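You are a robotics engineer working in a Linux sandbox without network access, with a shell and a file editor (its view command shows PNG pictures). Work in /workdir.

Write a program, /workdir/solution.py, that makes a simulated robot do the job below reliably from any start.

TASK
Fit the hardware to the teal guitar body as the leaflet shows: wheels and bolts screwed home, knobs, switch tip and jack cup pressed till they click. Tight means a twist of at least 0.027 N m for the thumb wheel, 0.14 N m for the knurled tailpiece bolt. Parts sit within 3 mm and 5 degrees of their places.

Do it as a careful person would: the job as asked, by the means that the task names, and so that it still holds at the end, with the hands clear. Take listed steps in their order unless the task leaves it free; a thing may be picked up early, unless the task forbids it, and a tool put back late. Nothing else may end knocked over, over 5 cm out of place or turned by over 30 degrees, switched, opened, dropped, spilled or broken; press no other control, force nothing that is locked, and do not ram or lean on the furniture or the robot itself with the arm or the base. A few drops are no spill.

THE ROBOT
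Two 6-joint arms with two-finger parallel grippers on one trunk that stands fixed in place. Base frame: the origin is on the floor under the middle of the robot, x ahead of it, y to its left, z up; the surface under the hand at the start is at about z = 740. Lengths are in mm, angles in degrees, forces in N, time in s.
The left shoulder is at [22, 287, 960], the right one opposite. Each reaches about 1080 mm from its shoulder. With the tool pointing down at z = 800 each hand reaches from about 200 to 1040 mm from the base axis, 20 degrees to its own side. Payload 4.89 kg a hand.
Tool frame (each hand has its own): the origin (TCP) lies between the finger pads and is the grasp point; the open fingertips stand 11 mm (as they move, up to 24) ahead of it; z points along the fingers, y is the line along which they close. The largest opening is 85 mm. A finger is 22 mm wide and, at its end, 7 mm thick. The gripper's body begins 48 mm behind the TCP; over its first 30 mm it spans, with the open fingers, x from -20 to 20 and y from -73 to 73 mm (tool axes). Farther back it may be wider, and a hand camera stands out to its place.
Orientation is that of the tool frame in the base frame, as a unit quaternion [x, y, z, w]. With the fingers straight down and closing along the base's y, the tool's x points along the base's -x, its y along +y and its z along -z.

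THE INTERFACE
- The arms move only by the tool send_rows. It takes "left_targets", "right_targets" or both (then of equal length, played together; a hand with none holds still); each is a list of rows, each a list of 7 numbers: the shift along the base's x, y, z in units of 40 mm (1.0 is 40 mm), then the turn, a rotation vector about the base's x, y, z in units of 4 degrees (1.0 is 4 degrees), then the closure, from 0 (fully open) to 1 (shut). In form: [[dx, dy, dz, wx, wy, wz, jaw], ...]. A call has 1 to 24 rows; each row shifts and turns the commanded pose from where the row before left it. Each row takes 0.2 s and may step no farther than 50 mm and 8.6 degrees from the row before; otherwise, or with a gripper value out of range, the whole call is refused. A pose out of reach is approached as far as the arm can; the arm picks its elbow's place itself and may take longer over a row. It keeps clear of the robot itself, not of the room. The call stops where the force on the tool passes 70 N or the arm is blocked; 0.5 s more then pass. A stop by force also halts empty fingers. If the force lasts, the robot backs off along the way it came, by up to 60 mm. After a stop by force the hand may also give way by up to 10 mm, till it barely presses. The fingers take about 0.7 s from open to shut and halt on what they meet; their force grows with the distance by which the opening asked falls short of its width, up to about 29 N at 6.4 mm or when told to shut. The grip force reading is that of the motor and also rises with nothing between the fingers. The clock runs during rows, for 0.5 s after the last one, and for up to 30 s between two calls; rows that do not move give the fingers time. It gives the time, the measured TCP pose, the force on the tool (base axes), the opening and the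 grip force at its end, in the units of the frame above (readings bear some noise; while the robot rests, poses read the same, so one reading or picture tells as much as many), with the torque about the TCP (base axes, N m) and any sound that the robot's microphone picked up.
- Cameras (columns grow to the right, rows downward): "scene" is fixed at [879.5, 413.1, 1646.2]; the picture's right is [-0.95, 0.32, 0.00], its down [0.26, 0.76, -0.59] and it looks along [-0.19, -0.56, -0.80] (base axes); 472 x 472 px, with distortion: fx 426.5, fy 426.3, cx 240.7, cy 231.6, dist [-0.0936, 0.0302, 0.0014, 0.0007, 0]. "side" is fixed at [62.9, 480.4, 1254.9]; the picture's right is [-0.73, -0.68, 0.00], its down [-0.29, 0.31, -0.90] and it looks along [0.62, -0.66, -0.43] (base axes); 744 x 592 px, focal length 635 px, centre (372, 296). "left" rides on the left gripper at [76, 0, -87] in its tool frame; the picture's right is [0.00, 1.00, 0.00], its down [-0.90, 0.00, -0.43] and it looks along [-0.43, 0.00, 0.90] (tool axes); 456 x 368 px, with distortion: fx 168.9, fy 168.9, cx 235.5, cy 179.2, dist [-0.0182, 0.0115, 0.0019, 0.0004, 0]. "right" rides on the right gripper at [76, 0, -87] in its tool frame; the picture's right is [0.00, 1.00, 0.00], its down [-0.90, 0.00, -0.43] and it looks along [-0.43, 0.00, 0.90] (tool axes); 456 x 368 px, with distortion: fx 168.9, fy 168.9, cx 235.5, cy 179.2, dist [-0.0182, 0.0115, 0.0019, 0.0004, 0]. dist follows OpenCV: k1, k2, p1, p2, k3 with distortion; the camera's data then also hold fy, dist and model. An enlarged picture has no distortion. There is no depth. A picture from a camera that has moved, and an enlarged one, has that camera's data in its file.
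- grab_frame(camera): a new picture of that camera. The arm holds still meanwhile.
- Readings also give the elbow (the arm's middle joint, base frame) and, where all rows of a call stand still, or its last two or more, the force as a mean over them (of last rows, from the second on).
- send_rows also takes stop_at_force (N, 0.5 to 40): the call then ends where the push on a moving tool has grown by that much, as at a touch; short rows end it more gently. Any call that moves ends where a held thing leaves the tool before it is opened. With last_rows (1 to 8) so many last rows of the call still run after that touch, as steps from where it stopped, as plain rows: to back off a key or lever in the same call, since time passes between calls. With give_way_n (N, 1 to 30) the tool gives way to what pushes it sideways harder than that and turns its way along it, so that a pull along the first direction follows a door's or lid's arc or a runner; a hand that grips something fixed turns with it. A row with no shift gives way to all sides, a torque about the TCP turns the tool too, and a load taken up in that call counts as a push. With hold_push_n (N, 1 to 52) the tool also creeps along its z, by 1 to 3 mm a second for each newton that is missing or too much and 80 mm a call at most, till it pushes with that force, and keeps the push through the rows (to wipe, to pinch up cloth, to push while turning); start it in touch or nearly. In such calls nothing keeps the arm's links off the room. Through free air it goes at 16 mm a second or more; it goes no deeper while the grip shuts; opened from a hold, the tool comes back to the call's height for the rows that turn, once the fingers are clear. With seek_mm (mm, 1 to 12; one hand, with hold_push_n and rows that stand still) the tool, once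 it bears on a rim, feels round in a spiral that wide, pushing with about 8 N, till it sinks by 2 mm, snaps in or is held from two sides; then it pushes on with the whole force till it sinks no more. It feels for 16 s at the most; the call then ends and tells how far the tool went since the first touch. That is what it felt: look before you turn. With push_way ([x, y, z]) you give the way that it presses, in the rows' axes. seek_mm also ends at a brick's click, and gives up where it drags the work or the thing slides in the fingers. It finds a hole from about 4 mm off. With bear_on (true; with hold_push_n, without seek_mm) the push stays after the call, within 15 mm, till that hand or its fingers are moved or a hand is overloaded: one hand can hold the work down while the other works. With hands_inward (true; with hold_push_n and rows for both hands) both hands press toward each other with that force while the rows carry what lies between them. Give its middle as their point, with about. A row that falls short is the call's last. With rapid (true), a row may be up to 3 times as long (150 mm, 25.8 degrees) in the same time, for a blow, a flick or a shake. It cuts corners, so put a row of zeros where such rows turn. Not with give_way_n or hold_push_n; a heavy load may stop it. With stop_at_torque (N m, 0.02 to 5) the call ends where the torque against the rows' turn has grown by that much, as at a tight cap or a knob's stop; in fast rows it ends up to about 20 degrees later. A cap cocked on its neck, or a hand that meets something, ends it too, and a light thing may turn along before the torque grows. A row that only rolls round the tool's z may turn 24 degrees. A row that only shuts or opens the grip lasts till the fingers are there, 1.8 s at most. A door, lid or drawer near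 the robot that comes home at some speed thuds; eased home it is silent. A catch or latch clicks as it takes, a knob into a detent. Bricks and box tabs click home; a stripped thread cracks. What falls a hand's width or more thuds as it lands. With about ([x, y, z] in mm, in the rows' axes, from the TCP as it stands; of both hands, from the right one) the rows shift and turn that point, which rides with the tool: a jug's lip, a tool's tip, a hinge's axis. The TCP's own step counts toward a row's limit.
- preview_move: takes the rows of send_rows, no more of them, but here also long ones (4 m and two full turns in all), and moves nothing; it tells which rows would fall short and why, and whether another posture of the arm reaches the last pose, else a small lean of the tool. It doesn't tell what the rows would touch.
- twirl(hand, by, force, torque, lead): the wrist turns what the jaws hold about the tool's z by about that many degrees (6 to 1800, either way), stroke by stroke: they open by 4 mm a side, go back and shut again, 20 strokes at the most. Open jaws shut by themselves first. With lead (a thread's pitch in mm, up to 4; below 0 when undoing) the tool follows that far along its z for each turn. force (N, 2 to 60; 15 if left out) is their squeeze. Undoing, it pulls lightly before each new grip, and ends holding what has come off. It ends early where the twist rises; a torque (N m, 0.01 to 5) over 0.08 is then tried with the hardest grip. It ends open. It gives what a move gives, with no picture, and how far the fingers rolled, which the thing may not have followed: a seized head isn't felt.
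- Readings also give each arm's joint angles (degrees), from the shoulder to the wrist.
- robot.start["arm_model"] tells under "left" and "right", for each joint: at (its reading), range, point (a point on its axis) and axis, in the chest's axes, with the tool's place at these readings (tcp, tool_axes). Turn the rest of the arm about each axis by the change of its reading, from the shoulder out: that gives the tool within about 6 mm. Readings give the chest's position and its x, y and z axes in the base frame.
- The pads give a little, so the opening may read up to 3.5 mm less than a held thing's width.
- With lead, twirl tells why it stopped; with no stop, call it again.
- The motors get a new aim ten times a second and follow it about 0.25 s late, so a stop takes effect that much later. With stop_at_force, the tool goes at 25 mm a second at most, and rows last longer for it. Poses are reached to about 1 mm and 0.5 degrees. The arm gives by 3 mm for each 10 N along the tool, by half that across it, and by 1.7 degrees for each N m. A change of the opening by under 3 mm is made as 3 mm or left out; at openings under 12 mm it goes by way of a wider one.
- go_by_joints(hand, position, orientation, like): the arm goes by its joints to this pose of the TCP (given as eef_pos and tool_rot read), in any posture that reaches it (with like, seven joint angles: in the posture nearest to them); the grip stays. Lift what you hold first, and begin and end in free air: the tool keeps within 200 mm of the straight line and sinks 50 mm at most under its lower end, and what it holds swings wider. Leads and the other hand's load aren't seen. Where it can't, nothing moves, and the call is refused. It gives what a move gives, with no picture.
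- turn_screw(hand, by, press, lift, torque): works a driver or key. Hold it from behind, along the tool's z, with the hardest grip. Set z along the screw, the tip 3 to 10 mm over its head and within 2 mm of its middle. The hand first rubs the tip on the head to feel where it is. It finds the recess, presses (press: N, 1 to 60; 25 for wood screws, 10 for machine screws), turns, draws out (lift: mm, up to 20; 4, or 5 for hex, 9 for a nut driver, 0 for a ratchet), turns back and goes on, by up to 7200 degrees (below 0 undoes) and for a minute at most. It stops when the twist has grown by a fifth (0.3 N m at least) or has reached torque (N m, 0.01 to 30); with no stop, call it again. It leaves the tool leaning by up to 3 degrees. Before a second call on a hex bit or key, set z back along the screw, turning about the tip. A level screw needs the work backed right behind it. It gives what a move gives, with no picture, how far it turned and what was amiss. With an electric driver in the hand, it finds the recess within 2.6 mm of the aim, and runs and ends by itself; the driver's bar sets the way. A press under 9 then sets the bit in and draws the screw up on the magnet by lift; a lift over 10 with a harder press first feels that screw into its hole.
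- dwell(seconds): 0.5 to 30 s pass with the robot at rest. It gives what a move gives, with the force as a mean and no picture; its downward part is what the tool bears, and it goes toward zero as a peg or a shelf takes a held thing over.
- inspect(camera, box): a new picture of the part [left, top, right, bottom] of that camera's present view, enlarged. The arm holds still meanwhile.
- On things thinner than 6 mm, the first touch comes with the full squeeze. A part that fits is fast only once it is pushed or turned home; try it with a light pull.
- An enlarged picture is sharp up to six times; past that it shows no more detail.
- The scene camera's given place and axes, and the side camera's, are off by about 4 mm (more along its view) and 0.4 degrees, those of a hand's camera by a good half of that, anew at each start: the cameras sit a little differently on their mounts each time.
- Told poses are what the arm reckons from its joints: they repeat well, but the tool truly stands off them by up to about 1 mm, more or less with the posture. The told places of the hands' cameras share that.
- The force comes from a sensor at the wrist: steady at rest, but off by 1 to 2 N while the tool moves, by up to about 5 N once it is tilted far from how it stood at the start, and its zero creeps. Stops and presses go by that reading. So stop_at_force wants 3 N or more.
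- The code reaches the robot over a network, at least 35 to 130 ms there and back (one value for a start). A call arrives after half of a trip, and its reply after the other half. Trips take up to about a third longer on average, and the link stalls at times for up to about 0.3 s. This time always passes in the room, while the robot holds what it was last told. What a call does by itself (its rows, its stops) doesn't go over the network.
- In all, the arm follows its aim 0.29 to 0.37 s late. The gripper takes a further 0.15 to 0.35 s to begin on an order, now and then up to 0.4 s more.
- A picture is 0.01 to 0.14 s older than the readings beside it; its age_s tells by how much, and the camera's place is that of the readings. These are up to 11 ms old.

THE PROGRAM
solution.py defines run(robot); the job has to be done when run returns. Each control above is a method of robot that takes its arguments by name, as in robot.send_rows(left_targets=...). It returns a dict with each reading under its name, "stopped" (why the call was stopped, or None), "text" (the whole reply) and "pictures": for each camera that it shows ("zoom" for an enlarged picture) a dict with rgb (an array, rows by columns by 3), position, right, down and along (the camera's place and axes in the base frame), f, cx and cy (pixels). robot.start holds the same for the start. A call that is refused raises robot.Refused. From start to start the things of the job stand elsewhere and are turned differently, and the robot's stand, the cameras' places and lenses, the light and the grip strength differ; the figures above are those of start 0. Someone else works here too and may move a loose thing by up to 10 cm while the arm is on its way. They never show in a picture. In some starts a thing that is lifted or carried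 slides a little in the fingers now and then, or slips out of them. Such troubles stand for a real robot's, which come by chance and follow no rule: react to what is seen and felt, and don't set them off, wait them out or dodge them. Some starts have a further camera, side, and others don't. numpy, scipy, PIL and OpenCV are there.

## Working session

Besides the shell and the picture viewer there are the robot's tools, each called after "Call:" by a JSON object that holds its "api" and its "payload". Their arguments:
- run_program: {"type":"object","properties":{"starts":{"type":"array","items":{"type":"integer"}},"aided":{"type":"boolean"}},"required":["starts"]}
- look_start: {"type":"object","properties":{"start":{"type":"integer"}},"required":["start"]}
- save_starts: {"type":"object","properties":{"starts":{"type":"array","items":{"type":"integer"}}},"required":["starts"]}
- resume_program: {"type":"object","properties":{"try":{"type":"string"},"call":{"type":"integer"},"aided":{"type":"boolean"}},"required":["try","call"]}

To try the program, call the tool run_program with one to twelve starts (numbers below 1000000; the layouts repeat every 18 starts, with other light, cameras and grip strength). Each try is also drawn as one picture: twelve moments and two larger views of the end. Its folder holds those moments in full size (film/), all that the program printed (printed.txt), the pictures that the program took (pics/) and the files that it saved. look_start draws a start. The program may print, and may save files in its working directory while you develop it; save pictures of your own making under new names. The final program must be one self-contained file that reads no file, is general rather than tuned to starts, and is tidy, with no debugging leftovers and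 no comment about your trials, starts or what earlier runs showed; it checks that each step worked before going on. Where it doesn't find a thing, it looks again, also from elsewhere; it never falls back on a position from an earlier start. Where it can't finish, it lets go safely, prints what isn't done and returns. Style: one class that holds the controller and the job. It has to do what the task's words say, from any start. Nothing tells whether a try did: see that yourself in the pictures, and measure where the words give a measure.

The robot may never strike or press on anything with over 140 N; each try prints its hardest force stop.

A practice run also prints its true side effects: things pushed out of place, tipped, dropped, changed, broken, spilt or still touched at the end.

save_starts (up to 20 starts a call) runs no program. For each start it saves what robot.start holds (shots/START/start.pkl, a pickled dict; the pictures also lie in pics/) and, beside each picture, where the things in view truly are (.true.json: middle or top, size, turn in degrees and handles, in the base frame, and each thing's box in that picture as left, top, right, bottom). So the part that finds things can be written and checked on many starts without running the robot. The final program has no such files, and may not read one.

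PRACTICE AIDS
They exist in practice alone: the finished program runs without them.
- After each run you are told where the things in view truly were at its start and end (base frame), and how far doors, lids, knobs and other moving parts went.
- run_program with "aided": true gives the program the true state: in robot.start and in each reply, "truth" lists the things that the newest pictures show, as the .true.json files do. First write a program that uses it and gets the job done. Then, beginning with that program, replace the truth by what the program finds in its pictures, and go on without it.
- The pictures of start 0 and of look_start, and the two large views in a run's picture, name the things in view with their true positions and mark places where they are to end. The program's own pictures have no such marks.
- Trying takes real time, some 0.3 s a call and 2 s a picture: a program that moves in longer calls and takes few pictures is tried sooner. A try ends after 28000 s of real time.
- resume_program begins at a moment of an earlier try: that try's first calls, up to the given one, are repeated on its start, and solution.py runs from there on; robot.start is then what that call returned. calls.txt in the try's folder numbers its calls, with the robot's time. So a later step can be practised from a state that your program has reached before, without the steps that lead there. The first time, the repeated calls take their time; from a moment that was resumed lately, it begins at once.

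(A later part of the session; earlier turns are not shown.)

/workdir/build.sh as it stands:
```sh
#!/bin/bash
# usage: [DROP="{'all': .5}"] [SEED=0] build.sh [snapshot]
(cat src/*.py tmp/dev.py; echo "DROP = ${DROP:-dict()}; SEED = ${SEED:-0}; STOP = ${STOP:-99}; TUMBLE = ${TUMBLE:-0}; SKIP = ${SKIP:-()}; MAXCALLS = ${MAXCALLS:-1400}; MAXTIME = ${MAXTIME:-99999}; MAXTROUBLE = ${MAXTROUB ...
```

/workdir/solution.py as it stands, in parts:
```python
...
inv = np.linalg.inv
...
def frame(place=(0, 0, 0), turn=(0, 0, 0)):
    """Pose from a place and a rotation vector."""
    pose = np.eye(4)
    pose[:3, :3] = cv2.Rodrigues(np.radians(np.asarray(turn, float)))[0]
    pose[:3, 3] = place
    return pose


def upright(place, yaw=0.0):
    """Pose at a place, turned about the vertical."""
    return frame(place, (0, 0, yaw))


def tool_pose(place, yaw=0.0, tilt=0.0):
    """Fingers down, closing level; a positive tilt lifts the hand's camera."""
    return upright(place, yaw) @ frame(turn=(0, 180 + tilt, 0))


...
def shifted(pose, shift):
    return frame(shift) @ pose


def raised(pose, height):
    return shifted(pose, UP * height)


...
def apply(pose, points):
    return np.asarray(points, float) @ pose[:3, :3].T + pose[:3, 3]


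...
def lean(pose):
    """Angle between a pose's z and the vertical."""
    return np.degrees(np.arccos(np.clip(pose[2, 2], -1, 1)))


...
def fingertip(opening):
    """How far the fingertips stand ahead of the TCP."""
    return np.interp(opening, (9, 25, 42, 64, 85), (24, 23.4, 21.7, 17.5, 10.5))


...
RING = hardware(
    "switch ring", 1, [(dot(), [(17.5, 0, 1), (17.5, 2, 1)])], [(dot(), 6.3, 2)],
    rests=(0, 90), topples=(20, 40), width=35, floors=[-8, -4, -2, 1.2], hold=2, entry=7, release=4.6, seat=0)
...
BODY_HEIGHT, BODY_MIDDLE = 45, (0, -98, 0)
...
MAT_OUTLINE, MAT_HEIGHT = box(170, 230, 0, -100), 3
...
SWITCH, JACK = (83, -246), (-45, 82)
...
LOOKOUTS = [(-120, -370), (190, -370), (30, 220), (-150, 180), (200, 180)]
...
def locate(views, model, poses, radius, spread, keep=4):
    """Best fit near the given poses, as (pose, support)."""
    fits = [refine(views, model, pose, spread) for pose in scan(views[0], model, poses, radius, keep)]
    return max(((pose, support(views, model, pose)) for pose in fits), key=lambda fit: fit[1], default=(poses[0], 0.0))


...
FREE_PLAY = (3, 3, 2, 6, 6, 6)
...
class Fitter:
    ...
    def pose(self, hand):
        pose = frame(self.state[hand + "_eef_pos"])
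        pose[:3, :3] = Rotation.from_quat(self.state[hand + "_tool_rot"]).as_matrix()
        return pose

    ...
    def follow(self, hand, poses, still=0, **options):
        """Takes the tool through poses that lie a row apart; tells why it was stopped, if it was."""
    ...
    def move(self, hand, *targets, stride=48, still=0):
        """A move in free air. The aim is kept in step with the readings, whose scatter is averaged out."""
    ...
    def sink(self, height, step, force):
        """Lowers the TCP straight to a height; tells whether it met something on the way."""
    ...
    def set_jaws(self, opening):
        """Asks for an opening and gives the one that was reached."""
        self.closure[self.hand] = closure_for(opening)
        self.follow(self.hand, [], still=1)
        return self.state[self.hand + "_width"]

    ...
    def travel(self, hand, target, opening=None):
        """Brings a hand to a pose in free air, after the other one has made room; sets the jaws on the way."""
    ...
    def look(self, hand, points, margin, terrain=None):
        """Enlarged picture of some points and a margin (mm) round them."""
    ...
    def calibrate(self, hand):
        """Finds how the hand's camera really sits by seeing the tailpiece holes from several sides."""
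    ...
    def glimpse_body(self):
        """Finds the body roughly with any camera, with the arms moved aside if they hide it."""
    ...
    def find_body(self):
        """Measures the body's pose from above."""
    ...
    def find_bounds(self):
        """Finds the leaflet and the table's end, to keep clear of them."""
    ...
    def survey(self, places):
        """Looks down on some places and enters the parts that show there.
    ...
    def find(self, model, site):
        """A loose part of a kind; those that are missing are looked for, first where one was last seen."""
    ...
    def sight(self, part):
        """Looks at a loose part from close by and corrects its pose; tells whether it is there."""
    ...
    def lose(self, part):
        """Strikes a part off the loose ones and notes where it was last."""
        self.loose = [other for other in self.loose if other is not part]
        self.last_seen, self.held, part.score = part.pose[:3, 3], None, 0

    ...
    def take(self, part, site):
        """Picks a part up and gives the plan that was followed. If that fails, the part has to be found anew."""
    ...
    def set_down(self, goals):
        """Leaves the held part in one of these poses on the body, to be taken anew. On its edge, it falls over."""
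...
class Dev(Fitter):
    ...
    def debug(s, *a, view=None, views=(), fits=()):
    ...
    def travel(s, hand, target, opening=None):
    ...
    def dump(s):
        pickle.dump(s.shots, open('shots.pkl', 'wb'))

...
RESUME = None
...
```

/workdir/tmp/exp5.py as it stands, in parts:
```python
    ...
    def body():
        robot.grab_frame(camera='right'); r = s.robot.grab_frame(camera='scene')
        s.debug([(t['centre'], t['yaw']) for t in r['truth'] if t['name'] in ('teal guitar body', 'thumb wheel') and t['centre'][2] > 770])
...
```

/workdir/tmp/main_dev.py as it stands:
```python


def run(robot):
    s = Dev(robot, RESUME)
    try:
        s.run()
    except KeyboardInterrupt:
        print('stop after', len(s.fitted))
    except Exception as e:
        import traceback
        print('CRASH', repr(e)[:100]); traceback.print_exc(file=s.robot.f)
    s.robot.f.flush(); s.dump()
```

Call:
{"api": "run_program", "payload": {"starts": [300,302,303,305,307,308,310,311,313,315], "aided": true}}

```text
start 300: the program ran to its end; ended at 1883 s after 965 calls; force stops 0; side effects: none; picture: runs/040_start300/film.png
truly, at the start (base frame, mm): cream pickup middle [662.0, -573.0, 754.0], turned -176.0 degrees; cream pickup middle [824.0, -581.0, 754.0], turned 63.0 degrees; six-saddle bridge middle [480.0, -549.0, 746.0], turned -88.0 degrees; tailpiece middle [558.0, -622.0, 746.0], turned 43.0 degrees; cream switch ring middle [582.0, 45.0, 765.0], turned -90.0 degrees; thumb wheel middle [630.0, 70.0, 766.0], turned -90.0 degrees; knurled tailpiece bolt middle [745.0, 70.0, 758.0], turned -90.0 degrees; orange ribbed knob middle [415.0, -78.0, 748.0], turned -98.0 degrees; black ribbed knob middle [413.0, -178.0, 748.0],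 turned 140.0 degrees; thumb wheel middle [675.0, 62.0, 758.0], turned -79.0 degrees; knurled tailpiece bolt middle [745.0, 20.0, 758.0], turned -90.0 degrees; orange ribbed knob middle [638.0, 133.0, 748.0], turned 75.0 degrees; black ribbed knob middle [517.0, 16.0, 748.0], turned -142.0 degrees; cream switch tip middle [714.0, 51.0, 761.0], turned -101.0 degrees; jack cup middle [685.0, 20.0, 759.0], turned -90.0 degrees; black lead middle [619.0, 216.0, 743.0]
truly, at the end (base frame, mm): cream pickup middle [609.0, -262.0, 783.0], turned -90.0 degrees; cream pickup middle [610.0, -358.0, 783.0], turned 90.0 degrees; six-saddle bridge middle [480.0, -549.0, 746.0], turned -88.0 degrees; tailpiece middle [609.0, -174.0, 791.0], turned 90.0 degrees; cream switch ring middle [684.0, -389.0, 786.0], turned 36.0 degrees; thumb wheel middle [630.0, 70.0, 766.0], turned -90.0 degrees; knurled tailpiece bolt middle [745.0, 70.0, 758.0], turned -90.0 degrees; orange ribbed knob middle [512.0, -240.0, 796.0], turned -107.0 degrees; black ribbed knob middle [524.0, -162.0, 796.0], turned -75.0 degrees; thumb wheel middle [675.0, 62.0, 758.0], turned -79.0 degrees; knurled tailpiece bolt middle [569.0, -174.0, 791.0], turned 56.0 degrees; orange ribbed knob middle [638.0, 133.0, 748.0], turned 75.0 degrees; black ribbed knob middle [517.0, 16.0, 748.0], turned -142.0 degrees; cream switch tip middle [714.0, 51.0, 761.0], turned -101.0 degrees; jack cup middle [685.0, 20.0, 759.0], turned -90.0 degrees; black plug middle [540.0, 309.0, 746.0], turned 100.0 degrees
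T black knob the fingers met something
T switch ring it is nowhere to be seen
T switch ring it is nowhere to be seen
T switch ring it is nowhere to be seen
T switch ring it is nowhere to be seen
stop after 12

start 302: the program ran to its end; ended at 2060 s after 997 calls; force stops 0; side effects: none; picture: runs/040_start302/film.png
truly, at the start (base frame, mm): cream pickup middle [803.0, -443.0, 754.0], turned -92.0 degrees; cream pickup middle [843.0, -527.0, 754.0], turned -150.0 degrees; six-saddle bridge middle [925.0, -471.0, 746.0], turned -29.0 degrees; tailpiece middle [669.0, -493.0, 746.0], turned 129.0 degrees; cream switch ring middle [732.0, 145.0, 765.0], turned -90.0 degrees; thumb wheel middle [780.0, 170.0, 766.0], turned -90.0 degrees; knurled tailpiece bolt middle [895.0, 170.0, 758.0], turned -90.0 degrees; orange ribbed knob middle [592.0, 103.0, 748.0], turned -142.0 degrees; black ribbed knob middle [639.0, 169.0, 748.0], turned -138.0 degrees; thumb wheel middle [780.0, 120.0, 766.0], turned -90.0 degrees; knurled tailpiece bolt middle [895.0, 120.0, 758.0], turned -90.0 degrees; orange ribbed knob middle [700.0, 228.0, 748.0], turned -144.0 degrees; black ribbed knob middle [998.0, 113.0, 748.0], turned -92.0 degrees; cream switch tip middle [771.0, 145.0, 761.0], turned 170.0 degrees; jack cup middle [835.0, 120.0, 759.0], turned -90.0 degrees; teal guitar body middle [760.0, -173.0, 775.0], turned -90.0 degrees
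truly, at the end (base frame, mm): cream pickup middle [760.0, -161.0, 783.0], turned -90.0 degrees; cream pickup middle [760.0, -258.0, 783.0], turned -90.0 degrees; six-saddle bridge middle [925.0, -471.0, 746.0], turned -29.0 degrees; tailpiece middle [760.0, -74.0, 791.0], turned 90.0 degrees; cream switch ring middle [824.0, -174.0, 786.0], turned -89.0 degrees; thumb wheel middle [780.0, 170.0, 766.0], turned -90.0 degrees; knurled tailpiece bolt middle [895.0, 170.0, 758.0], turned -90.0 degrees; orange ribbed knob middle [662.0, -140.0, 796.0], turned -165.0 degrees; black ribbed knob middle [675.0, -62.0, 796.0], turned -130.0 degrees; thumb wheel middle [780.0, 120.0, 766.0], turned -90.0 degrees; knurled tailpiece bolt middle [719.0, -74.0, 791.0], turned -154.0 degrees; orange ribbed knob middle [700.0, 228.0, 748.0], turned -144.0 degrees; black ribbed knob middle [998.0, 113.0, 748.0], turned -92.0 degrees; cream switch tip middle [771.0, 145.0, 761.0], turned 170.0 degrees; jack cup middle [835.0, 120.0, 759.0], turned -90.0 degrees; teal guitar body middle [760.0, -173.0, 775.0], turned -90.0 degrees
T switch ring the fingers did not close on it
T switch ring it is nowhere to be seen
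T switch ring the fingers did not close on it
T switch ring it is nowhere to be seen
T switch ring it is nowhere to be seen
T switch ring the fingers did not close on it
stop after 12

start 303: the program ran to its end; ended at 911 s after 495 calls; force stops 0; side effects: none; picture: runs/040_start303/film.png
truly, at the start (base frame, mm): cream pickup middle [697.0, -717.0, 754.0], turned -142.0 degrees; cream pickup middle [587.0, -727.0, 754.0], turned 176.0 degrees; six-saddle bridge middle [478.0, -683.0, 746.0], turned 52.0 degrees; tailpiece middle [394.0, -697.0, 746.0], turned 14.0 degrees; cream switch ring middle [532.0, -55.0, 765.0], turned -90.0 degrees; thumb wheel middle [580.0, -30.0, 766.0], turned -90.0 degrees; knurled tailpiece bolt middle [695.0, -30.0, 758.0], turned -90.0 degrees; orange ribbed knob middle [460.0, -81.0, 748.0], turned -99.0 degrees; black ribbed knob middle [753.0, -83.0, 748.0], turned -13.0 degrees; thumb wheel middle [580.0, -80.0, 766.0], turned -90.0 degrees; knurled tailpiece bolt middle [695.0, -80.0, 758.0], turned -90.0 degrees; orange ribbed knob middle [525.0, 28.0, 748.0], turned 95.0 degrees; black ribbed knob middle [415.0, -18.0, 748.0], turned -92.0 degrees; cream switch tip middle [558.0, -85.0, 761.0], turned 79.0 degrees; jack cup middle [635.0, -80.0, 759.0], turned -90.0 degrees; black lead middle [469.0, 116.0, 743.0]
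truly, at the end (base frame, mm): cream pickup middle [560.0, -458.0, 783.0], turned -90.0 degrees; cream pickup middle [560.0, -362.0, 783.0], turned -90.0 degrees; six-saddle bridge middle [478.0, -683.0, 746.0], turned 52.0 degrees; tailpiece middle [559.0, -274.0, 791.0], turned 90.0 degrees; cream switch ring middle [643.0, -520.0, 786.0], turned -166.0 degrees; thumb wheel middle [580.0, -30.0, 766.0], turned -90.0 degrees; knurled tailpiece bolt middle [695.0, -30.0, 758.0], turned -90.0 degrees; orange ribbed knob middle [462.0, -340.0, 796.0], turned -155.0 degrees; black ribbed knob middle [753.0, -83.0, 748.0], turned -13.0 degrees; thumb wheel middle [580.0, -80.0, 766.0], turned -90.0 degrees; knurled tailpiece bolt middle [518.0, -274.0, 791.0], turned -103.0 degrees; orange ribbed knob middle [525.0, 28.0, 748.0], turned 95.0 degrees; black ribbed knob middle [474.0, -262.0, 796.0], turned -75.0 degrees; cream switch tip middle [643.0, -520.0, 805.0], turned -172.0 degrees; jack cup middle [514.0, -192.0, 781.0], turned -1.0 degrees; teal guitar body middle [559.0, -373.0, 775.0], turned -90.0 degrees
T black knob it lies too awkwardly

start 305: the program ran to its end; ended at 1285 s after 668 calls; force stops 0; side effects: bh stud1 on the floor; picture: runs/040_start305/film.png
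truly, at the start (base frame, mm): cream pickup middle [878.0, -349.0, 754.0], turned -86.0 degrees; cream pickup middle [692.0, -488.0, 754.0], turned 52.0 degrees; six-saddle bridge middle [861.0, -504.0, 746.0], turned 115.0 degrees; tailpiece middle [548.0, -524.0, 746.0], turned -138.0 degrees; cream switch ring middle [582.0, 145.0, 765.0], turned -90.0 degrees; thumb wheel middle [630.0, 170.0, 766.0], turned -90.0 degrees; knurled tailpiece bolt middle [745.0, 170.0, 758.0], turned -90.0 degrees; orange ribbed knob middle [513.0, 151.0, 748.0], turned -3.0 degrees; black ribbed knob middle [470.0, 270.0, 748.0], turned 9.0 degrees; thumb wheel middle [643.0, 132.0, 758.0], turned -92.0 degrees; knurled tailpiece bolt middle [745.0, 120.0, 758.0], turned -90.0 degrees; orange ribbed knob middle [521.0, 225.0, 748.0], turned -160.0 degrees; black ribbed knob middle [615.0, 223.0, 748.0], turned 47.0 degrees; cream switch tip middle [611.0, 140.0, 761.0], turned -154.0 degrees; jack cup middle [685.0, 120.0, 759.0], turned -90.0 degrees; black lead middle [519.0, 316.0, 743.0]
truly, at the end (base frame, mm): cream pickup middle [610.0, -161.0, 783.0], turned -90.0 degrees; cream pickup middle [610.0, -257.0, 783.0], turned 90.0 degrees; six-saddle bridge middle [861.0, -504.0, 746.0], turned 115.0 degrees; tailpiece middle [610.0, -74.0, 791.0], turned -90.0 degrees; cream switch ring middle [722.0, -341.0, 786.0], turned 165.0 degrees; thumb wheel middle [630.0, 170.0, 766.0], turned -90.0 degrees; knurled tailpiece bolt middle [569.0, -74.0, 791.0], turned -107.0 degrees; orange ribbed knob middle [512.0, -140.0, 796.0], turned 56.0 degrees; black ribbed knob middle [470.0, 270.0, 748.0], turned 9.0 degrees; thumb wheel middle [643.0, 132.0, 758.0], turned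 -92.0 degrees; knurled tailpiece bolt middle [67.0, 304.0, 7.0], turned 2.0 degrees; orange ribbed knob middle [521.0, 225.0, 748.0], turned -160.0 degrees; black ribbed knob middle [525.0, -62.0, 796.0], turned -14.0 degrees; cream switch tip middle [611.0, 140.0, 761.0], turned -154.0 degrees; jack cup middle [685.0, 120.0, 759.0], turned -90.0 degrees; black plug middle [500.0, 409.0, 746.0], turned 129.0 degrees
T switch ring the fingers did not close on it
T switch ring the fingers did not close on it
T switch ring the fingers did not close on it
T switch ring the fingers did not close on it
T switch ring the fingers did not close on it
T switch ring the fingers did not close on it
T switch ring it lies too awkwardly
Stopped at the switch ring: it lies too awkwardly. Not done: switch ring, switch tip, jack cup.

start 307: the program ran to its end; ended at 1370 s after 698 calls; force stops 2, the hardest at 70 N; side effects: none; picture: runs/040_start307/film.png
truly, at the start (base frame, mm): cream pickup middle [873.0, -621.0, 754.0], turned 106.0 degrees; cream pickup middle [734.0, -644.0, 754.0], turned 8.0 degrees; six-saddle bridge middle [652.0, -620.0, 746.0], turned 119.0 degrees; tailpiece middle [554.0, -608.0, 746.0], turned -44.0 degrees; cream switch ring middle [682.0, -5.0, 765.0], turned -90.0 degrees; thumb wheel middle [730.0, 20.0, 766.0], turned -90.0 degrees; knurled tailpiece bolt middle [845.0, 20.0, 758.0], turned -90.0 degrees; orange ribbed knob middle [609.0, -46.0, 748.0], turned -67.0 degrees; black ribbed knob middle [925.0, 44.0, 748.0], turned -29.0 degrees; thumb wheel middle [730.0, -30.0, 766.0], turned -90.0 degrees; knurled tailpiece bolt middle [845.0, -30.0, 758.0], turned -90.0 degrees; orange ribbed knob middle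 [592.0, 79.0, 748.0], turned -108.0 degrees; black ribbed knob middle [534.0, -53.0, 748.0], turned 16.0 degrees; cream switch tip middle [784.0, -9.0, 761.0], turned -136.0 degrees; jack cup middle [785.0, -30.0, 759.0], turned -90.0 degrees; black lead middle [619.0, 166.0, 743.0]
truly, at the end (base frame, mm): cream pickup middle [710.0, -408.0, 783.0], turned 90.0 degrees; cream pickup middle [709.0, -312.0, 783.0], turned 90.0 degrees; six-saddle bridge middle [652.0, -620.0, 746.0], turned 119.0 degrees; tailpiece middle [709.0, -224.0, 791.0], turned -90.0 degrees; cream switch ring middle [728.0, -143.0, 802.0], turned 180.0 degrees; thumb wheel middle [730.0, 20.0, 766.0], turned -90.0 degrees; knurled tailpiece bolt middle [845.0, 20.0, 758.0], turned -90.0 degrees; orange ribbed knob middle [612.0, -290.0, 796.0], turned -165.0 degrees; black ribbed knob middle [925.0, 44.0, 748.0], turned -29.0 degrees; thumb wheel middle [730.0, -30.0, 766.0], turned -90.0 degrees; knurled tailpiece bolt middle [668.0, -224.0, 791.0], turned -37.0 degrees; orange ribbed knob middle [592.0, 79.0, 748.0], turned -108.0 degrees; black ribbed knob middle [624.0, -212.0, 796.0], turned 58.0 degrees; cream switch tip middle [784.0, -9.0, 761.0], turned -136.0 degrees; jack cup middle [785.0, -30.0, 759.0], turned -90.0 degrees; teal guitar body middle [709.0, -322.0, 775.0], turned -90.0 degrees
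T tailpiece bo it lies too awkwardly
T orange knob the fingers met something
T orange knob it lies too awkwardly
T orange knob it lies too awkwardly
T orange knob it lies too awkwardly
T switch ring the fingers did not close on it
T switch ring the fingers did not close on it
T switch ring the fingers did not close on it
T switch ring the fingers did not close on it
T switch ring the fingers did not close on it
T switch ring the fingers did not close on it
T switch ring the fingers did not close on it
stop after 12

start 308: the program ran to its end; ended at 1826 s after 927 calls; force stops 0; side effects: none; picture: runs/040_start308/film.png
truly, at the start (base frame, mm): cream pickup middle [970.0, -473.0, 754.0], turned 99.0 degrees; cream pickup middle [864.0, -493.0, 754.0], turned -79.0 degrees; six-saddle bridge middle [760.0, -510.0, 746.0], turned 178.0 degrees; tailpiece middle [655.0, -495.0, 746.0], turned 64.0 degrees; cream switch ring middle [732.0, 145.0, 765.0], turned -90.0 degrees; thumb wheel middle [780.0, 170.0, 766.0], turned -90.0 degrees; knurled tailpiece bolt middle [895.0, 170.0, 758.0], turned -90.0 degrees; orange ribbed knob middle [647.0, 216.0, 748.0], turned 86.0 degrees; black ribbed knob middle [583.0, 115.0, 748.0], turned 81.0 degrees; thumb wheel middle [780.0, 120.0, 766.0], turned -90.0 degrees; knurled tailpiece bolt middle [895.0, 120.0, 758.0], turned -90.0 degrees; orange ribbed knob middle [855.0, 228.0, 748.0], turned -128.0 degrees; black ribbed knob middle [566.0, -36.0, 748.0], turned 79.0 degrees; cream switch tip middle [731.0, 109.0, 761.0], turned -98.0 degrees; jack cup middle [835.0, 120.0, 759.0], turned -90.0 degrees; black lead middle [669.0, 316.0, 743.0]
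truly, at the end (base frame, mm): cream pickup middle [759.0, -259.0, 783.0], turned 90.0 degrees; cream pickup middle [759.0, -163.0, 783.0], turned -90.0 degrees; six-saddle bridge middle [760.0, -510.0, 746.0], turned 178.0 degrees; tailpiece middle [759.0, -74.0, 791.0], turned 90.0 degrees; cream switch ring middle [818.0, -105.0, 786.0], turned 46.0 degrees; thumb wheel middle [780.0, 170.0, 766.0], turned -90.0 degrees; knurled tailpiece bolt middle [895.0, 170.0, 758.0], turned -90.0 degrees; orange ribbed knob middle [661.0, -140.0, 796.0], turned 160.0 degrees; black ribbed knob middle [583.0, 115.0, 748.0], turned 81.0 degrees; thumb wheel middle [780.0, 120.0, 766.0], turned -90.0 degrees; knurled tailpiece bolt middle [718.0, -74.0, 791.0], turned 118.0 degrees; orange ribbed knob middle [855.0, 228.0, 748.0], turned -128.0 degrees; black ribbed knob middle [674.0, -62.0, 796.0], turned 103.0 degrees; cream switch tip middle [731.0, 109.0, 761.0], turned -98.0 degrees; jack cup middle [835.0, 120.0, 759.0], turned -90.0 degrees; black plug middle [650.0, 409.0, 746.0], turned 129.0 degrees
T pickup the arm was stopped (stopped in 
T orange knob it lies too awkwardly
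T switch ring the fingers did not close on it
T switch ring the fingers did not close on it
T switch ring the fingers did not close on it
T switch ring the fingers did not close on it
T switch ring it is nowhere to be seen
T switch ring it is nowhere to be seen
stop after 12

start 310: the program ran to its end; ended at 1048 s after 506 calls; force stops 0; side effects: none; picture: runs/040_start310/film.png
truly, at the start (base frame, mm): cream pickup middle [929.0, -606.0, 754.0], turned 153.0 degrees; cream pickup middle [799.0, -593.0, 754.0], turned -7.0 degrees; six-saddle bridge middle [565.0, -589.0, 746.0], turned -120.0 degrees; tailpiece middle [679.0, -618.0, 746.0], turned -96.0 degrees; cream switch ring middle [682.0, 45.0, 765.0], turned -90.0 degrees; thumb wheel middle [730.0, 70.0, 766.0], turned -90.0 degrees; knurled tailpiece bolt middle [845.0, 70.0, 758.0], turned -90.0 degrees; orange ribbed knob middle [580.0, 122.0, 748.0], turned 134.0 degrees; black ribbed knob middle [571.0, 57.0, 748.0], turned -80.0 degrees; thumb wheel middle [730.0, 20.0, 766.0], turned -90.0 degrees; knurled tailpiece bolt middle [845.0, 20.0, 758.0], turned -90.0 degrees; orange ribbed knob middle [800.0, 136.0, 748.0], turned -98.0 degrees; black ribbed knob middle [748.0, 140.0, 748.0], turned 171.0 degrees; cream switch tip middle [670.0, 22.0, 761.0], turned -136.0 degrees; jack cup middle [785.0, 20.0, 759.0], turned -90.0 degrees; black lead middle [619.0, 216.0, 743.0]
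truly, at the end (base frame, mm): cream pickup middle [710.0, -358.0, 783.0], turned 90.0 degrees; cream pickup middle [710.0, -262.0, 783.0], turned -90.0 degrees; six-saddle bridge middle [565.0, -589.0, 746.0], turned -120.0 degrees; tailpiece middle [709.0, -174.0, 791.0], turned -90.0 degrees; cream switch ring middle [570.0, -287.0, 744.0], turned -23.0 degrees; thumb wheel middle [730.0, 70.0, 766.0], turned -90.0 degrees; knurled tailpiece bolt middle [845.0, 70.0, 758.0], turned -90.0 degrees; orange ribbed knob middle [612.0, -240.0, 796.0], turned 139.0 degrees; black ribbed knob middle [624.0, -162.0, 796.0], turned 170.0 degrees; thumb wheel middle [730.0, 20.0, 766.0], turned -90.0 degrees; knurled tailpiece bolt middle [668.0, -174.0, 791.0], turned -33.0 degrees; orange ribbed knob middle [800.0, 136.0, 748.0], turned -98.0 degrees; black ribbed knob middle [748.0, 140.0, 748.0], turned 171.0 degrees; cream switch tip middle [670.0, 22.0, 761.0], turned -136.0 degrees; jack cup middle [785.0, 20.0, 759.0], turned -90.0 degrees; black plug middle [600.0, 309.0, 746.0], turned 129.0 degrees
T switch ring there is no way to take it
T switch ring there is no way to take it
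T switch ring there is no way to take it
T switch ring there is no way to take it
T switch ring there is no way to take it
T switch ring there is no way to take it
T switch ring there is no way to take it
Stopped at the switch ring: there is no way to take it. Not done: switch ring, switch tip, jack cup.

start 311: the program ran to its end; ended at 2256 s after 1021 calls; force stops 0; side effects: none; picture: runs/040_start311/film.png
truly, at the start (base frame, mm): cream pickup middle [811.0, -547.0, 754.0], turned 80.0 degrees; cream pickup middle [651.0, -548.0, 754.0], turned 24.0 degrees; six-saddle bridge middle [551.0, -530.0, 746.0], turned 94.0 degrees; tailpiece middle [479.0, -594.0, 746.0], turned -53.0 degrees; cream switch ring middle [582.0, 95.0, 765.0], turned -90.0 degrees; thumb wheel middle [630.0, 120.0, 766.0], turned -90.0 degrees; knurled tailpiece bolt middle [745.0, 120.0, 758.0], turned -90.0 degrees; orange ribbed knob middle [443.0, 159.0, 748.0], turned -6.0 degrees; black ribbed knob middle [515.0, 162.0, 748.0], turned -138.0 degrees; thumb wheel middle [630.0, 70.0, 766.0], turned -90.0 degrees; knurled tailpiece bolt middle [745.0, 70.0, 758.0], turned -90.0 degrees; orange ribbed knob middle [415.0, -99.0, 748.0], turned 130.0 degrees; black ribbed knob middle [453.0, 47.0, 748.0], turned -26.0 degrees; cream switch tip middle [597.0, 51.0, 761.0], turned -57.0 degrees; jack cup middle [685.0, 70.0, 759.0], turned -90.0 degrees; teal guitar body middle [610.0, -223.0, 775.0], turned -90.0 degrees
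truly, at the end (base frame, mm): cream pickup middle [610.0, -308.0, 783.0], turned 90.0 degrees; cream pickup middle [610.0, -212.0, 783.0], turned 90.0 degrees; six-saddle bridge middle [551.0, -530.0, 746.0], turned 94.0 degrees; tailpiece middle [610.0, -124.0, 791.0], turned -91.0 degrees; cream switch ring middle [641.0, -70.0, 786.0], turned -94.0 degrees; thumb wheel middle [630.0, 120.0, 766.0], turned -90.0 degrees; knurled tailpiece bolt middle [569.0, -124.0, 791.0], turned -104.0 degrees; orange ribbed knob middle [443.0, 159.0, 748.0], turned -6.0 degrees; black ribbed knob middle [525.0, -112.0, 796.0], turned -135.0 degrees; thumb wheel middle [630.0, 70.0, 766.0], turned -90.0 degrees; knurled tailpiece bolt middle [810.0, 29.0, 747.0], turned 78.0 degrees; orange ribbed knob middle [512.0, -190.0, 796.0], turned 139.0 degrees; black ribbed knob middle [488.0, -14.0, 751.0], turned -10.0 degrees; cream switch tip middle [597.0, 51.0, 761.0], turned -57.0 degrees; jack cup middle [685.0, 70.0, 759.0], turned -90.0 degrees; black plug middle [500.0, 359.0, 746.0], turned 129.0 degrees
T tailpiece bo it lies too awkwardly
T switch ring the fingers did not close on it
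T switch ring the fingers did not close on it
T switch ring the fingers did not close on it
T switch ring the fingers did not close on it
T switch ring the fingers did not close on it
T switch ring the fingers did not close on it
T switch ring the fingers did not close on it
Stopped at the switch ring: the fingers did not close on it. Not done: switch ring, switch tip, jack cup.

start 313: the program ran to its end; ended at 1064 s after 585 calls; force stops 0; side effects: none; picture: runs/040_start313/film.png
truly, at the start (base frame, mm): cream pickup middle [946.0, -520.0, 754.0], turned -149.0 degrees; cream pickup middle [781.0, -653.0, 754.0], turned 98.0 degrees; six-saddle bridge middle [556.0, -607.0, 746.0], turned 55.0 degrees; tailpiece middle [597.0, -698.0, 746.0], turned 117.0 degrees; cream switch ring middle [682.0, -5.0, 765.0], turned -90.0 degrees; thumb wheel middle [730.0, 20.0, 766.0], turned -90.0 degrees; knurled tailpiece bolt middle [845.0, 20.0, 758.0], turned -90.0 degrees; orange ribbed knob middle [516.0, -31.0, 748.0], turned -88.0 degrees; black ribbed knob middle [887.0, 71.0, 748.0], turned 117.0 degrees; thumb wheel middle [730.0, -30.0, 766.0], turned -90.0 degrees; knurled tailpiece bolt middle [845.0, -30.0, 758.0], turned -90.0 degrees; orange ribbed knob middle [545.0, 124.0, 748.0], turned -102.0 degrees; black ribbed knob middle [604.0, 49.0, 748.0], turned 150.0 degrees; cream switch tip middle [805.0, 18.0, 761.0], turned -112.0 degrees; jack cup middle [785.0, -30.0, 759.0], turned -90.0 degrees; black lead middle [619.0, 166.0, 743.0]
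truly, at the end (base frame, mm): cream pickup middle [710.0, -311.0, 783.0], turned -90.0 degrees; cream pickup middle [710.0, -407.0, 783.0], turned 90.0 degrees; six-saddle bridge middle [556.0, -607.0, 746.0], turned 55.0 degrees; tailpiece middle [709.0, -223.0, 791.0], turned 90.0 degrees; cream switch ring middle [722.0, -548.0, 744.0], turned -13.0 degrees; thumb wheel middle [730.0, 20.0, 766.0], turned -90.0 degrees; knurled tailpiece bolt middle [845.0, 20.0, 758.0], turned -90.0 degrees; orange ribbed knob middle [612.0, -289.0, 796.0], turned -85.0 degrees; black ribbed knob middle [887.0, 71.0, 748.0], turned 117.0 degrees; thumb wheel middle [730.0, -30.0, 766.0], turned -90.0 degrees; knurled tailpiece bolt middle [669.0, -223.0, 791.0], turned 86.0 degrees; orange ribbed knob middle [545.0, 124.0, 748.0], turned -102.0 degrees; black ribbed knob middle [625.0, -211.0, 796.0], turned -174.0 degrees; cream switch tip middle [805.0, 18.0, 761.0], turned -112.0 degrees; jack cup middle [785.0, -30.0, 759.0], turned -90.0 degrees; black plug middle [600.0, 259.0, 746.0], turned 129.0 degrees
T tailpiece bo it lies too awkwardly
T tailpiece bo it lies too awkwardly
T switch ring the fingers did not close on it
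T switch ring the fingers did not close on it
T switch ring the fingers did not close on it
T switch ring the fingers did not close on it
T switch ring the arm does not get there
T switch ring the fingers did not close on it
Stopped at the switch ring: the fingers did not close on it. Not done: switch ring, switch tip, jack cup.

start 315: the program ran to its end; ended at 1703 s after 899 calls; force stops 1, the hardest at 70 N; side effects: none; picture: runs/040_start315/film.png
truly, at the start (base frame, mm): cream pickup middle [857.0, -498.0, 754.0], turned -90.0 degrees; cream pickup middle [853.0, -579.0, 754.0], turned 17.0 degrees; six-saddle bridge middle [607.0, -525.0, 746.0], turned -156.0 degrees; tailpiece middle [704.0, -538.0, 746.0], turned -102.0 degrees; cream switch ring middle [732.0, 95.0, 765.0], turned -90.0 degrees; thumb wheel middle [780.0, 120.0, 766.0], turned -90.0 degrees; knurled tailpiece bolt middle [895.0, 120.0, 758.0], turned -90.0 degrees; orange ribbed knob middle [656.0, 111.0, 748.0], turned -147.0 degrees; black ribbed knob middle [588.0, 236.0, 748.0], turned -121.0 degrees; thumb wheel middle [780.0, 70.0, 766.0], turned -90.0 degrees; knurled tailpiece bolt middle [895.0, 70.0, 758.0], turned -90.0 degrees; orange ribbed knob middle [608.0, 111.0, 748.0], turned -20.0 degrees; black ribbed knob middle [564.0, -35.0, 748.0], turned 134.0 degrees; cream switch tip middle [756.0, 137.0, 761.0], turned 0.0 degrees; jack cup middle [835.0, 70.0, 759.0], turned -90.0 degrees; black lead middle [669.0, 266.0, 743.0]
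truly, at the end (base frame, mm): cream pickup middle [759.0, -211.0, 783.0], turned -90.0 degrees; cream pickup middle [760.0, -308.0, 783.0], turned 90.0 degrees; six-saddle bridge middle [607.0, -525.0, 746.0], turned -156.0 degrees; tailpiece middle [760.0, -124.0, 791.0], turned -90.0 degrees; cream switch ring middle [744.0, -260.0, 786.0], turned -15.0 degrees; thumb wheel middle [780.0, 120.0, 766.0], turned -90.0 degrees; knurled tailpiece bolt middle [895.0, 120.0, 758.0], turned -90.0 degrees; orange ribbed knob middle [662.0, -190.0, 796.0], turned 74.0 degrees; black ribbed knob middle [588.0, 236.0, 748.0], turned -121.0 degrees; thumb wheel middle [780.0, 70.0, 766.0], turned -90.0 degrees; knurled tailpiece bolt middle [719.0, -124.0, 791.0], turned -66.0 degrees; orange ribbed knob middle [608.0, 111.0, 748.0], turned -20.0 degrees; black ribbed knob middle [675.0, -112.0, 796.0], turned -75.0 degrees; cream switch tip middle [756.0, 137.0, 761.0], turned 0.0 degrees; jack cup middle [835.0, 70.0, 759.0], turned -90.0 degrees; green plug middle [890.0, 359.0, 746.0], turned 48.0 degrees
T pickup the arm was stopped (stopped in 
T pickup it is no longer there
T black knob the fingers met something
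T switch ring the fingers did not close on it
T switch ring the fingers did not close on it
T switch ring the fingers did not close on it
T switch ring the fingers did not close on it
T switch ring the fingers did not close on it
T switch ring the fingers did not close on it
T switch ring it is nowhere to be seen
stop after 12
```

```bash
cd /workdir; f(){ grep "" runs/040_start$1/log.txt | sed -n '/DROPPED.*switch ring/,$p' | grep -v -e '\] body' -e survey -e 'on site' -e '=== step' -e '^    ' | awk '/sight switch ring/{p=1} /TROUBLE/{if(p)print; p=0; next} p||/plan|examine switch ring .* 0\.[3-9][0-9]* 0\.[0-9]* [0-9.]*$/{print}' | sed 's/{[^}]*}//; s/t[0-9]*\/[0-9]* //; s/Tz[-0-9.]* //' | cut -c1-125 | head -$2; }; f 311 40; echo; f 305 28
```

```text
[195] examine switch ring [626.4  -74.06 785.96] 0.0 0.66 0.76 1.74
 plan right [0. 0. 0.] [626.4  -74.06 808.56] 49.0 True 0.0
[200] sight switch ring [ 0.1  -0.07  0.32] 0.0 0.91
  #734 r 2  [626.3, -74.1, 823.5] [0.1, 0.0, -0.1] F[-0.1, 0.7, 0.7] w49.1 g0.0 
  #735 r 1  [626.3, -74.1, 823.4] [0.1, 0.0, -0.1] F[-0.4, 0.6, 1.1] w38.2 g0.1 
  #736 r 2  [626.4, -74.1, 817.4] [0.1, 0.0, -0.1] F[0.0, 1.0, 1.1] w38.2 g0.0 
  #737 r 5  [626.5, -74.0, 807.5] [0.1, 0.0, -0.1] F[0.4, 1.0, 1.1] w38.2 g0.1 stopped in row 5 (rightF's lin
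  #738 r 1  [626.5, -73.5, 807.2] [0.1, -0.1, -0.2] F[-3.5, 0.2, 15.8] w39.4 g1.9 
  #739 r 1  [626.5, -73.5, 807.2] [0.1, -0.1, -0.2] F[-3.7, -0.1, 15.5] w39.4 g2.0 
  #740 r 1  [626.8, -73.6, 807.8] [0.2, -0.1, -0.0] F[-4.4, 1.2, 17.8] w34.3 g3.0 
  #741 r 1  [626.7, -73.9, 810.2] [0.2, -0.1, -0.0] F[0.1, 0.9, 0.8] w30.8 g0.2 stopped in row 1 (right hand): the held thing
  #742 r 1  [626.7, -73.9, 810.7] [0.2, -0.1, -0.0] F[-0.2, 0.8, 2.3] w0.0 g19.3 
  #743 r 1  [627.8, -74.3, 810.2] [0.2, -0.1, -0.0] F[-0.1, 1.4, 0.8] w49.5 g0.1 
 TROUBLE the fingers did not close on it
[205] examine switch ring [626.85 -78.38 786.35] 0.0 0.88 0.92 1.86
 plan right [-15.   0.   0.] [626.85 -78.38 808.95] 49.0 True 0.0
[210] sight switch ring [-0.11  0.35  0.02] 0.0 0.92
  #768 r 2  [626.5, -78.4, 823.0] [-15.1, -0.1, -0.2] F[0.1, 0.8, 0.7] w49.1 g0.0 
  #769 r 1  [626.5, -78.5, 822.7] [-15.1, -0.1, -0.2] F[0.6, 0.8, 1.2] w38.2 g0.0 
  #770 r 2  [626.5, -78.3, 817.1] [-15.1, -0.1, -0.2] F[-0.5, 0.5, 1.1] w38.2 g0.1 
  #771 r 5  [626.6, -78.2, 807.8] [-15.1, -0.0, -0.2] F[-0.1, 1.4, 2.0] w38.2 g0.2 stopped in row 5 (rightF's lin
  #772 r 1  [626.7, -77.7, 807.5] [-15.1, -0.1, -0.2] F[-3.1, 0.6, 15.8] w39.4 g1.8 
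  #773 r 1  [626.7, -77.7, 807.5] [-15.1, -0.1, -0.2] F[-3.2, 0.7, 16.1] w39.4 g2.5 
  #774 r 1  [627.4, -76.8, 808.0] [-14.9, -0.1, 0.0] F[-0.2, 0.4, 1.6] w33.5 g7.0 stopped in row 1 (right hand): the held thi
  #775 r 1  [627.5, -76.9, 810.1] [-14.9, -0.1, -0.2] F[0.1, 1.1, 2.4] w31.6 g0.1 stopped in row 1 (right hand): the held thi
  #776 r 1  [627.5, -76.7, 810.7] [-14.9, -0.1, -0.1] F[-0.2, 1.1, 2.5] w0.0 g19.1 
  #777 r 1  [627.5, -76.9, 810.0] [-14.9, -0.1, -0.1] F[0.4, 0.7, 0.7] w48.8 g0.0 
 TROUBLE the fingers did not close on it
[215] examine switch ring [626.81 -82.71 786.21] 0.0 0.87 0.91 1.85
 plan right [-45.   0.   0.] [626.81 -82.71 808.81] 49.0 True 0.0
[220] sight switch ring [0.09 0.03 0.22] 0.0 0.93
  #802 r 2  [626.4, -83.1, 822.8] [-44.8, -0.1, -0.2] F[0.4, 1.0, 0.7] w48.8 g0.2 
  #803 r 1  [626.4, -82.4, 822.9] [-44.9, -0.0, -0.1] F[-0.1, 1.3, 1.0] w38.6 g0.1 
  #804 r 2  [626.6, -82.4, 816.8] [-44.9, -0.1, -0.2] F[-0.8, 1.1, 0.8] w38.6 g0.0 
  #805 r 5  [626.5, -82.3, 807.6] [-44.9, -0.0, -0.1] F[-0.4, 0.5, 1.9] w38.6 g0.1 stopped in row 5 (rightF's lin
  #806 r 1  [626.6, -82.4, 807.9] [-44.8, 0.0, 0.1] F[-4.2, -0.7, 18.6] w34.7 g3.9 
  #807 r 1  [627.3, -82.0, 807.4] [-44.8, 0.0, 0.0] F[-2.1, 0.8, 16.8] w39.4 g2.3 
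  #808 r 1  [626.9, -82.3, 808.0] [-44.8, 0.0, 0.0] F[-2.8, 1.2, 18.1] w33.9 g4.2 
  #809 r 1  [627.7, -81.8, 810.5] [-44.8, -0.1, 0.4] F[-0.7, 0.9, 5.7] w27.7 g1.0 stopped in row 1 (right hand): the held thi
  #810 r 1  [627.8, -81.8, 810.8] [-44.8, -0.1, 0.3] F[-0.7, 0.4, 4.2] w0.0 g19.0 

[99] examine switch ring [ 714.85 -330.58  786.04] 0.0 0.83 0.88 1.83
 plan right [0. 0. 0.] [ 714.85 -330.58  808.64] 49.0 True 0.0
[100] sight switch ring [-0.17  0.    0.41] 0.0 0.93
  #484 r 2  [715.4, -330.4, 823.0] [-0.3, 0.2, -0.3] F[-0.6, 1.3, -0.7] w48.8 g0.0 
  #485 r 1  [715.4, -330.5, 822.8] [-0.3, 0.2, -0.3] F[-0.5, 1.1, -0.4] w38.8 g0.0 
  #486 r 2  [715.6, -330.5, 816.4] [-0.3, 0.2, -0.3] F[-0.3, 1.0, -0.6] w38.8 g0.1 
  #487 r 5  [715.1, -330.1, 807.6] [-0.2, 0.1, -0.1] F[-0.7, 0.1, 0.3] w38.8 g0.1 stopped in row 5 (rightF's lin
  #488 r 1  [715.1, -329.8, 807.4] [-0.2, -0.0, -0.2] F[-5.0, 0.7, 14.6] w39.6 g2.4 
  #489 r 1  [715.1, -329.8, 807.4] [-0.2, -0.0, -0.2] F[-5.0, 0.5, 14.6] w39.6 g2.3 
  #490 r 1  [715.4, -330.1, 808.1] [-0.2, -0.1, 0.0] F[-3.1, 1.7, 15.4] w33.5 g4.7 
  #491 r 1  [715.9, -329.9, 810.0] [-0.2, -0.5, 0.1] F[-1.7, 1.0, 19.3] w30.8 g4.8 
  #492 r 1  [716.7, -331.0, 810.6] [-0.2, -0.6, -0.1] F[-1.7, 0.8, 21.1] w0.0 g4.6 
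  #493 r 1  [717.2, -331.4, 810.2] [-0.1, -0.5, -0.2] F[-1.2, 0.9, -1.6] w49.2 g0.0 
 TROUBLE the fingers did not close on it
[105] examine switch ring [ 715.2  -324.86  786.44] 0.0 0.8 0.87 1.79
 plan right [-15.   0.   0.] [ 715.2  -324.86  809.04] 49.0 True 0.0
[110] sight switch ring [-0.17  0.03 -0.01] 0.0 0.91
  #518 r 2  [715.4, -324.8, 822.5] [-14.9, -0.1, 0.1] F[-0.4, 0.6, -0.3] w49.2 g0.1 
  #519 r 1  [715.3, -324.8, 822.4] [-14.9, -0.1, 0.1] F[-0.5, 0.8, -0.3] w38.4 g0.1 
  #520 r 2  [715.2, -324.7, 816.6] [-14.9, -0.1, 0.1] F[-0.6, -0.4, -0.4] w38.4 g0.1 
  #521 r 5  [715.4, -324.6, 807.7] [-14.9, -0.1, 0.0] F[-0.5, 0.3, 0.1] w38.4 g0.2 stopped in row 5 (rightF's lin
  #522 r 1  [715.4, -324.5, 807.5] [-14.9, -0.1, 0.0] F[-5.0, 0.7, 14.3] w38.8 g1.8 
  #523 r 1  [715.4, -324.5, 807.5] [-14.9, -0.1, 0.0] F[-4.8, 0.8, 14.5] w38.8 g2.3 
  #524 r 1  [715.9, -324.2, 808.1] [-14.9, -0.1, 0.0] F[-3.4, 1.7, 15.8] w33.5 g4.1 
  #525 r 1  [716.2, -324.3, 809.8] [-14.8, -0.5, 0.1] F[-1.8, 2.2, 19.1] w30.8 g5.1 
  #526 r 1  [716.4, -324.9, 811.0] [-14.9, -0.0, -0.2] F[-1.7, 1.2, 1.8] w2.4 g0.2 stopped in row 1 (right hand): the held th
  #527 r 1  [717.1, -325.2, 810.2] [-14.9, -0.0, -0.2] F[0.2, 0.0, -0.8] w48.8 g0.0 
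 TROUBLE the fingers did not close on it
```

```bash
cd /workdir; cat > tmp/x2.py <<'E'


def run(robot):
    s = Dev(robot, RESUME); out = []
    try:
        s.glimpse_body(); s.find_body(); s.mat = raised(s.body, MAT_HEIGHT - BODY_HEIGHT); s.find_bounds(); s.calibrate('right'); s.survey(LOOKOUTS[2:3])
        h = 'right'; part = [p for p in s.loose if p.model is RING][0]; site = s.body @ frame((*SWITCH, 0))
        s.take(part, site); place = s.body @ frame((95, 20, 4.5)); s.set_down([place @ upright((0, 0, 0), y) for y in range(0, 360, 15)]); z0 = s.body[2, 3]
        for name, tilt, extra, steps in VARIANTS:
            s.debug('VARIANT', name, tilt, extra, steps)
            def tool_at(): return tool_pose((*part.pose[:2, 3], z0), 0 if tilt >= 0 else 0, tilt) @ frame((11 * np.sign(tilt), 0, -fingertip(35)))
            s.travel(h, raised(tool_at(), 45), 42)
            if not s.sight(part):
                s.lose(part); part = s.find(RING, site)
                if lean(part.pose) > 5 or abs(part.pose[2, 3] - z0) > 3:
                    out.append('(refetch)'); s.take(part, site); s.set_down([place @ upright((0, 0, 0), y) for y in range(0, 360, 15)])
                s.travel(h, raised(tool_at(), 45), 42); s.sight(part)
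            part.pose[2, 3] = z0; tool = tool_at()
            s.set_jaws(38.5); s.move(h, raised(tool, 14), stride=25); s.move(h, raised(tool, 7), still=1)
            s.sink(tool[2, 3] - 6, 2, 3)
            s.follow(h, [raised(s.aim[h], -extra * k / 2) for k in (1, 2)], still=1)
            for w in steps:
                if s.set_jaws(w) < 30: break
            ok = s.state[h + '_width'] > 32
            if ok:
                s.follow(h, [raised(s.aim[h], (extra + 25) * k / 6) for k in range(1, 7)], still=2)
                s.follow(h, [shifted(s.aim[h], (0, d, 0)) for d in (15, 40, 40, 0, -40, -40, -15, 0)], still=2)
                view = s.look(h, apply(s.pose(h), (0, 0, 22)), 25)
                expected = raised(part.pose, s.pose(h)[2, 3] - tool[2, 3]); pose, score = locate([view], RING, [expected @ frame(turn=(0, t, 0)) for t in range(-30, 31, 5)], 7, FREE_PLAY)
                s.debug('LIFTED', s.state[h + '_width'], (inv(expected) @ pose)[:3, 3], lean(pose), score, view=view, fits=[(RING, pose)])
                ok = score > 0.5 and s.state[h + '_width'] > 32
                s.move(h, raised(tool, 8), stride=10); s.sink(tool[2, 3] - 3, 2, 3)
            else:
                s.follow(h, [raised(s.aim[h], extra + 4)], still=1)
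            out.append(f'{name}:{"OK" if ok else "no"}')
            s.set_jaws(42); s.follow(h, [raised(s.aim[h], 10), raised(s.aim[h], 20)])
    except BaseException as e:
        import traceback
        print('CRASH', repr(e)[:100]); traceback.print_exc(file=s.robot.f)
    print(' '.join(out)); s.robot.f.flush(); s.dump()


E = (34.5, 31, 0)
VARIANTS = [('t45p2', 45, 2, E), ('t45p7', 45, 7, E), ('t30p2', 30, 2, E), ('t30p7', 30, 7, E), ('t15p7', 15, 7, E), ('t-30p7', -30, 7, E), ('t0p16', 0, 16, E), ('t0soft', 0, 7, (32.8,)), ('t45fast', 45, 4, (0,)), ('t0p7', 0, 7, E), ('t0p7fast', 0, 7, (0,))]
E
MAXCALLS=400 ./build.sh && cat tmp/x2.py >> solution.py && python -c "import solution"
```

```text
(no output)
```

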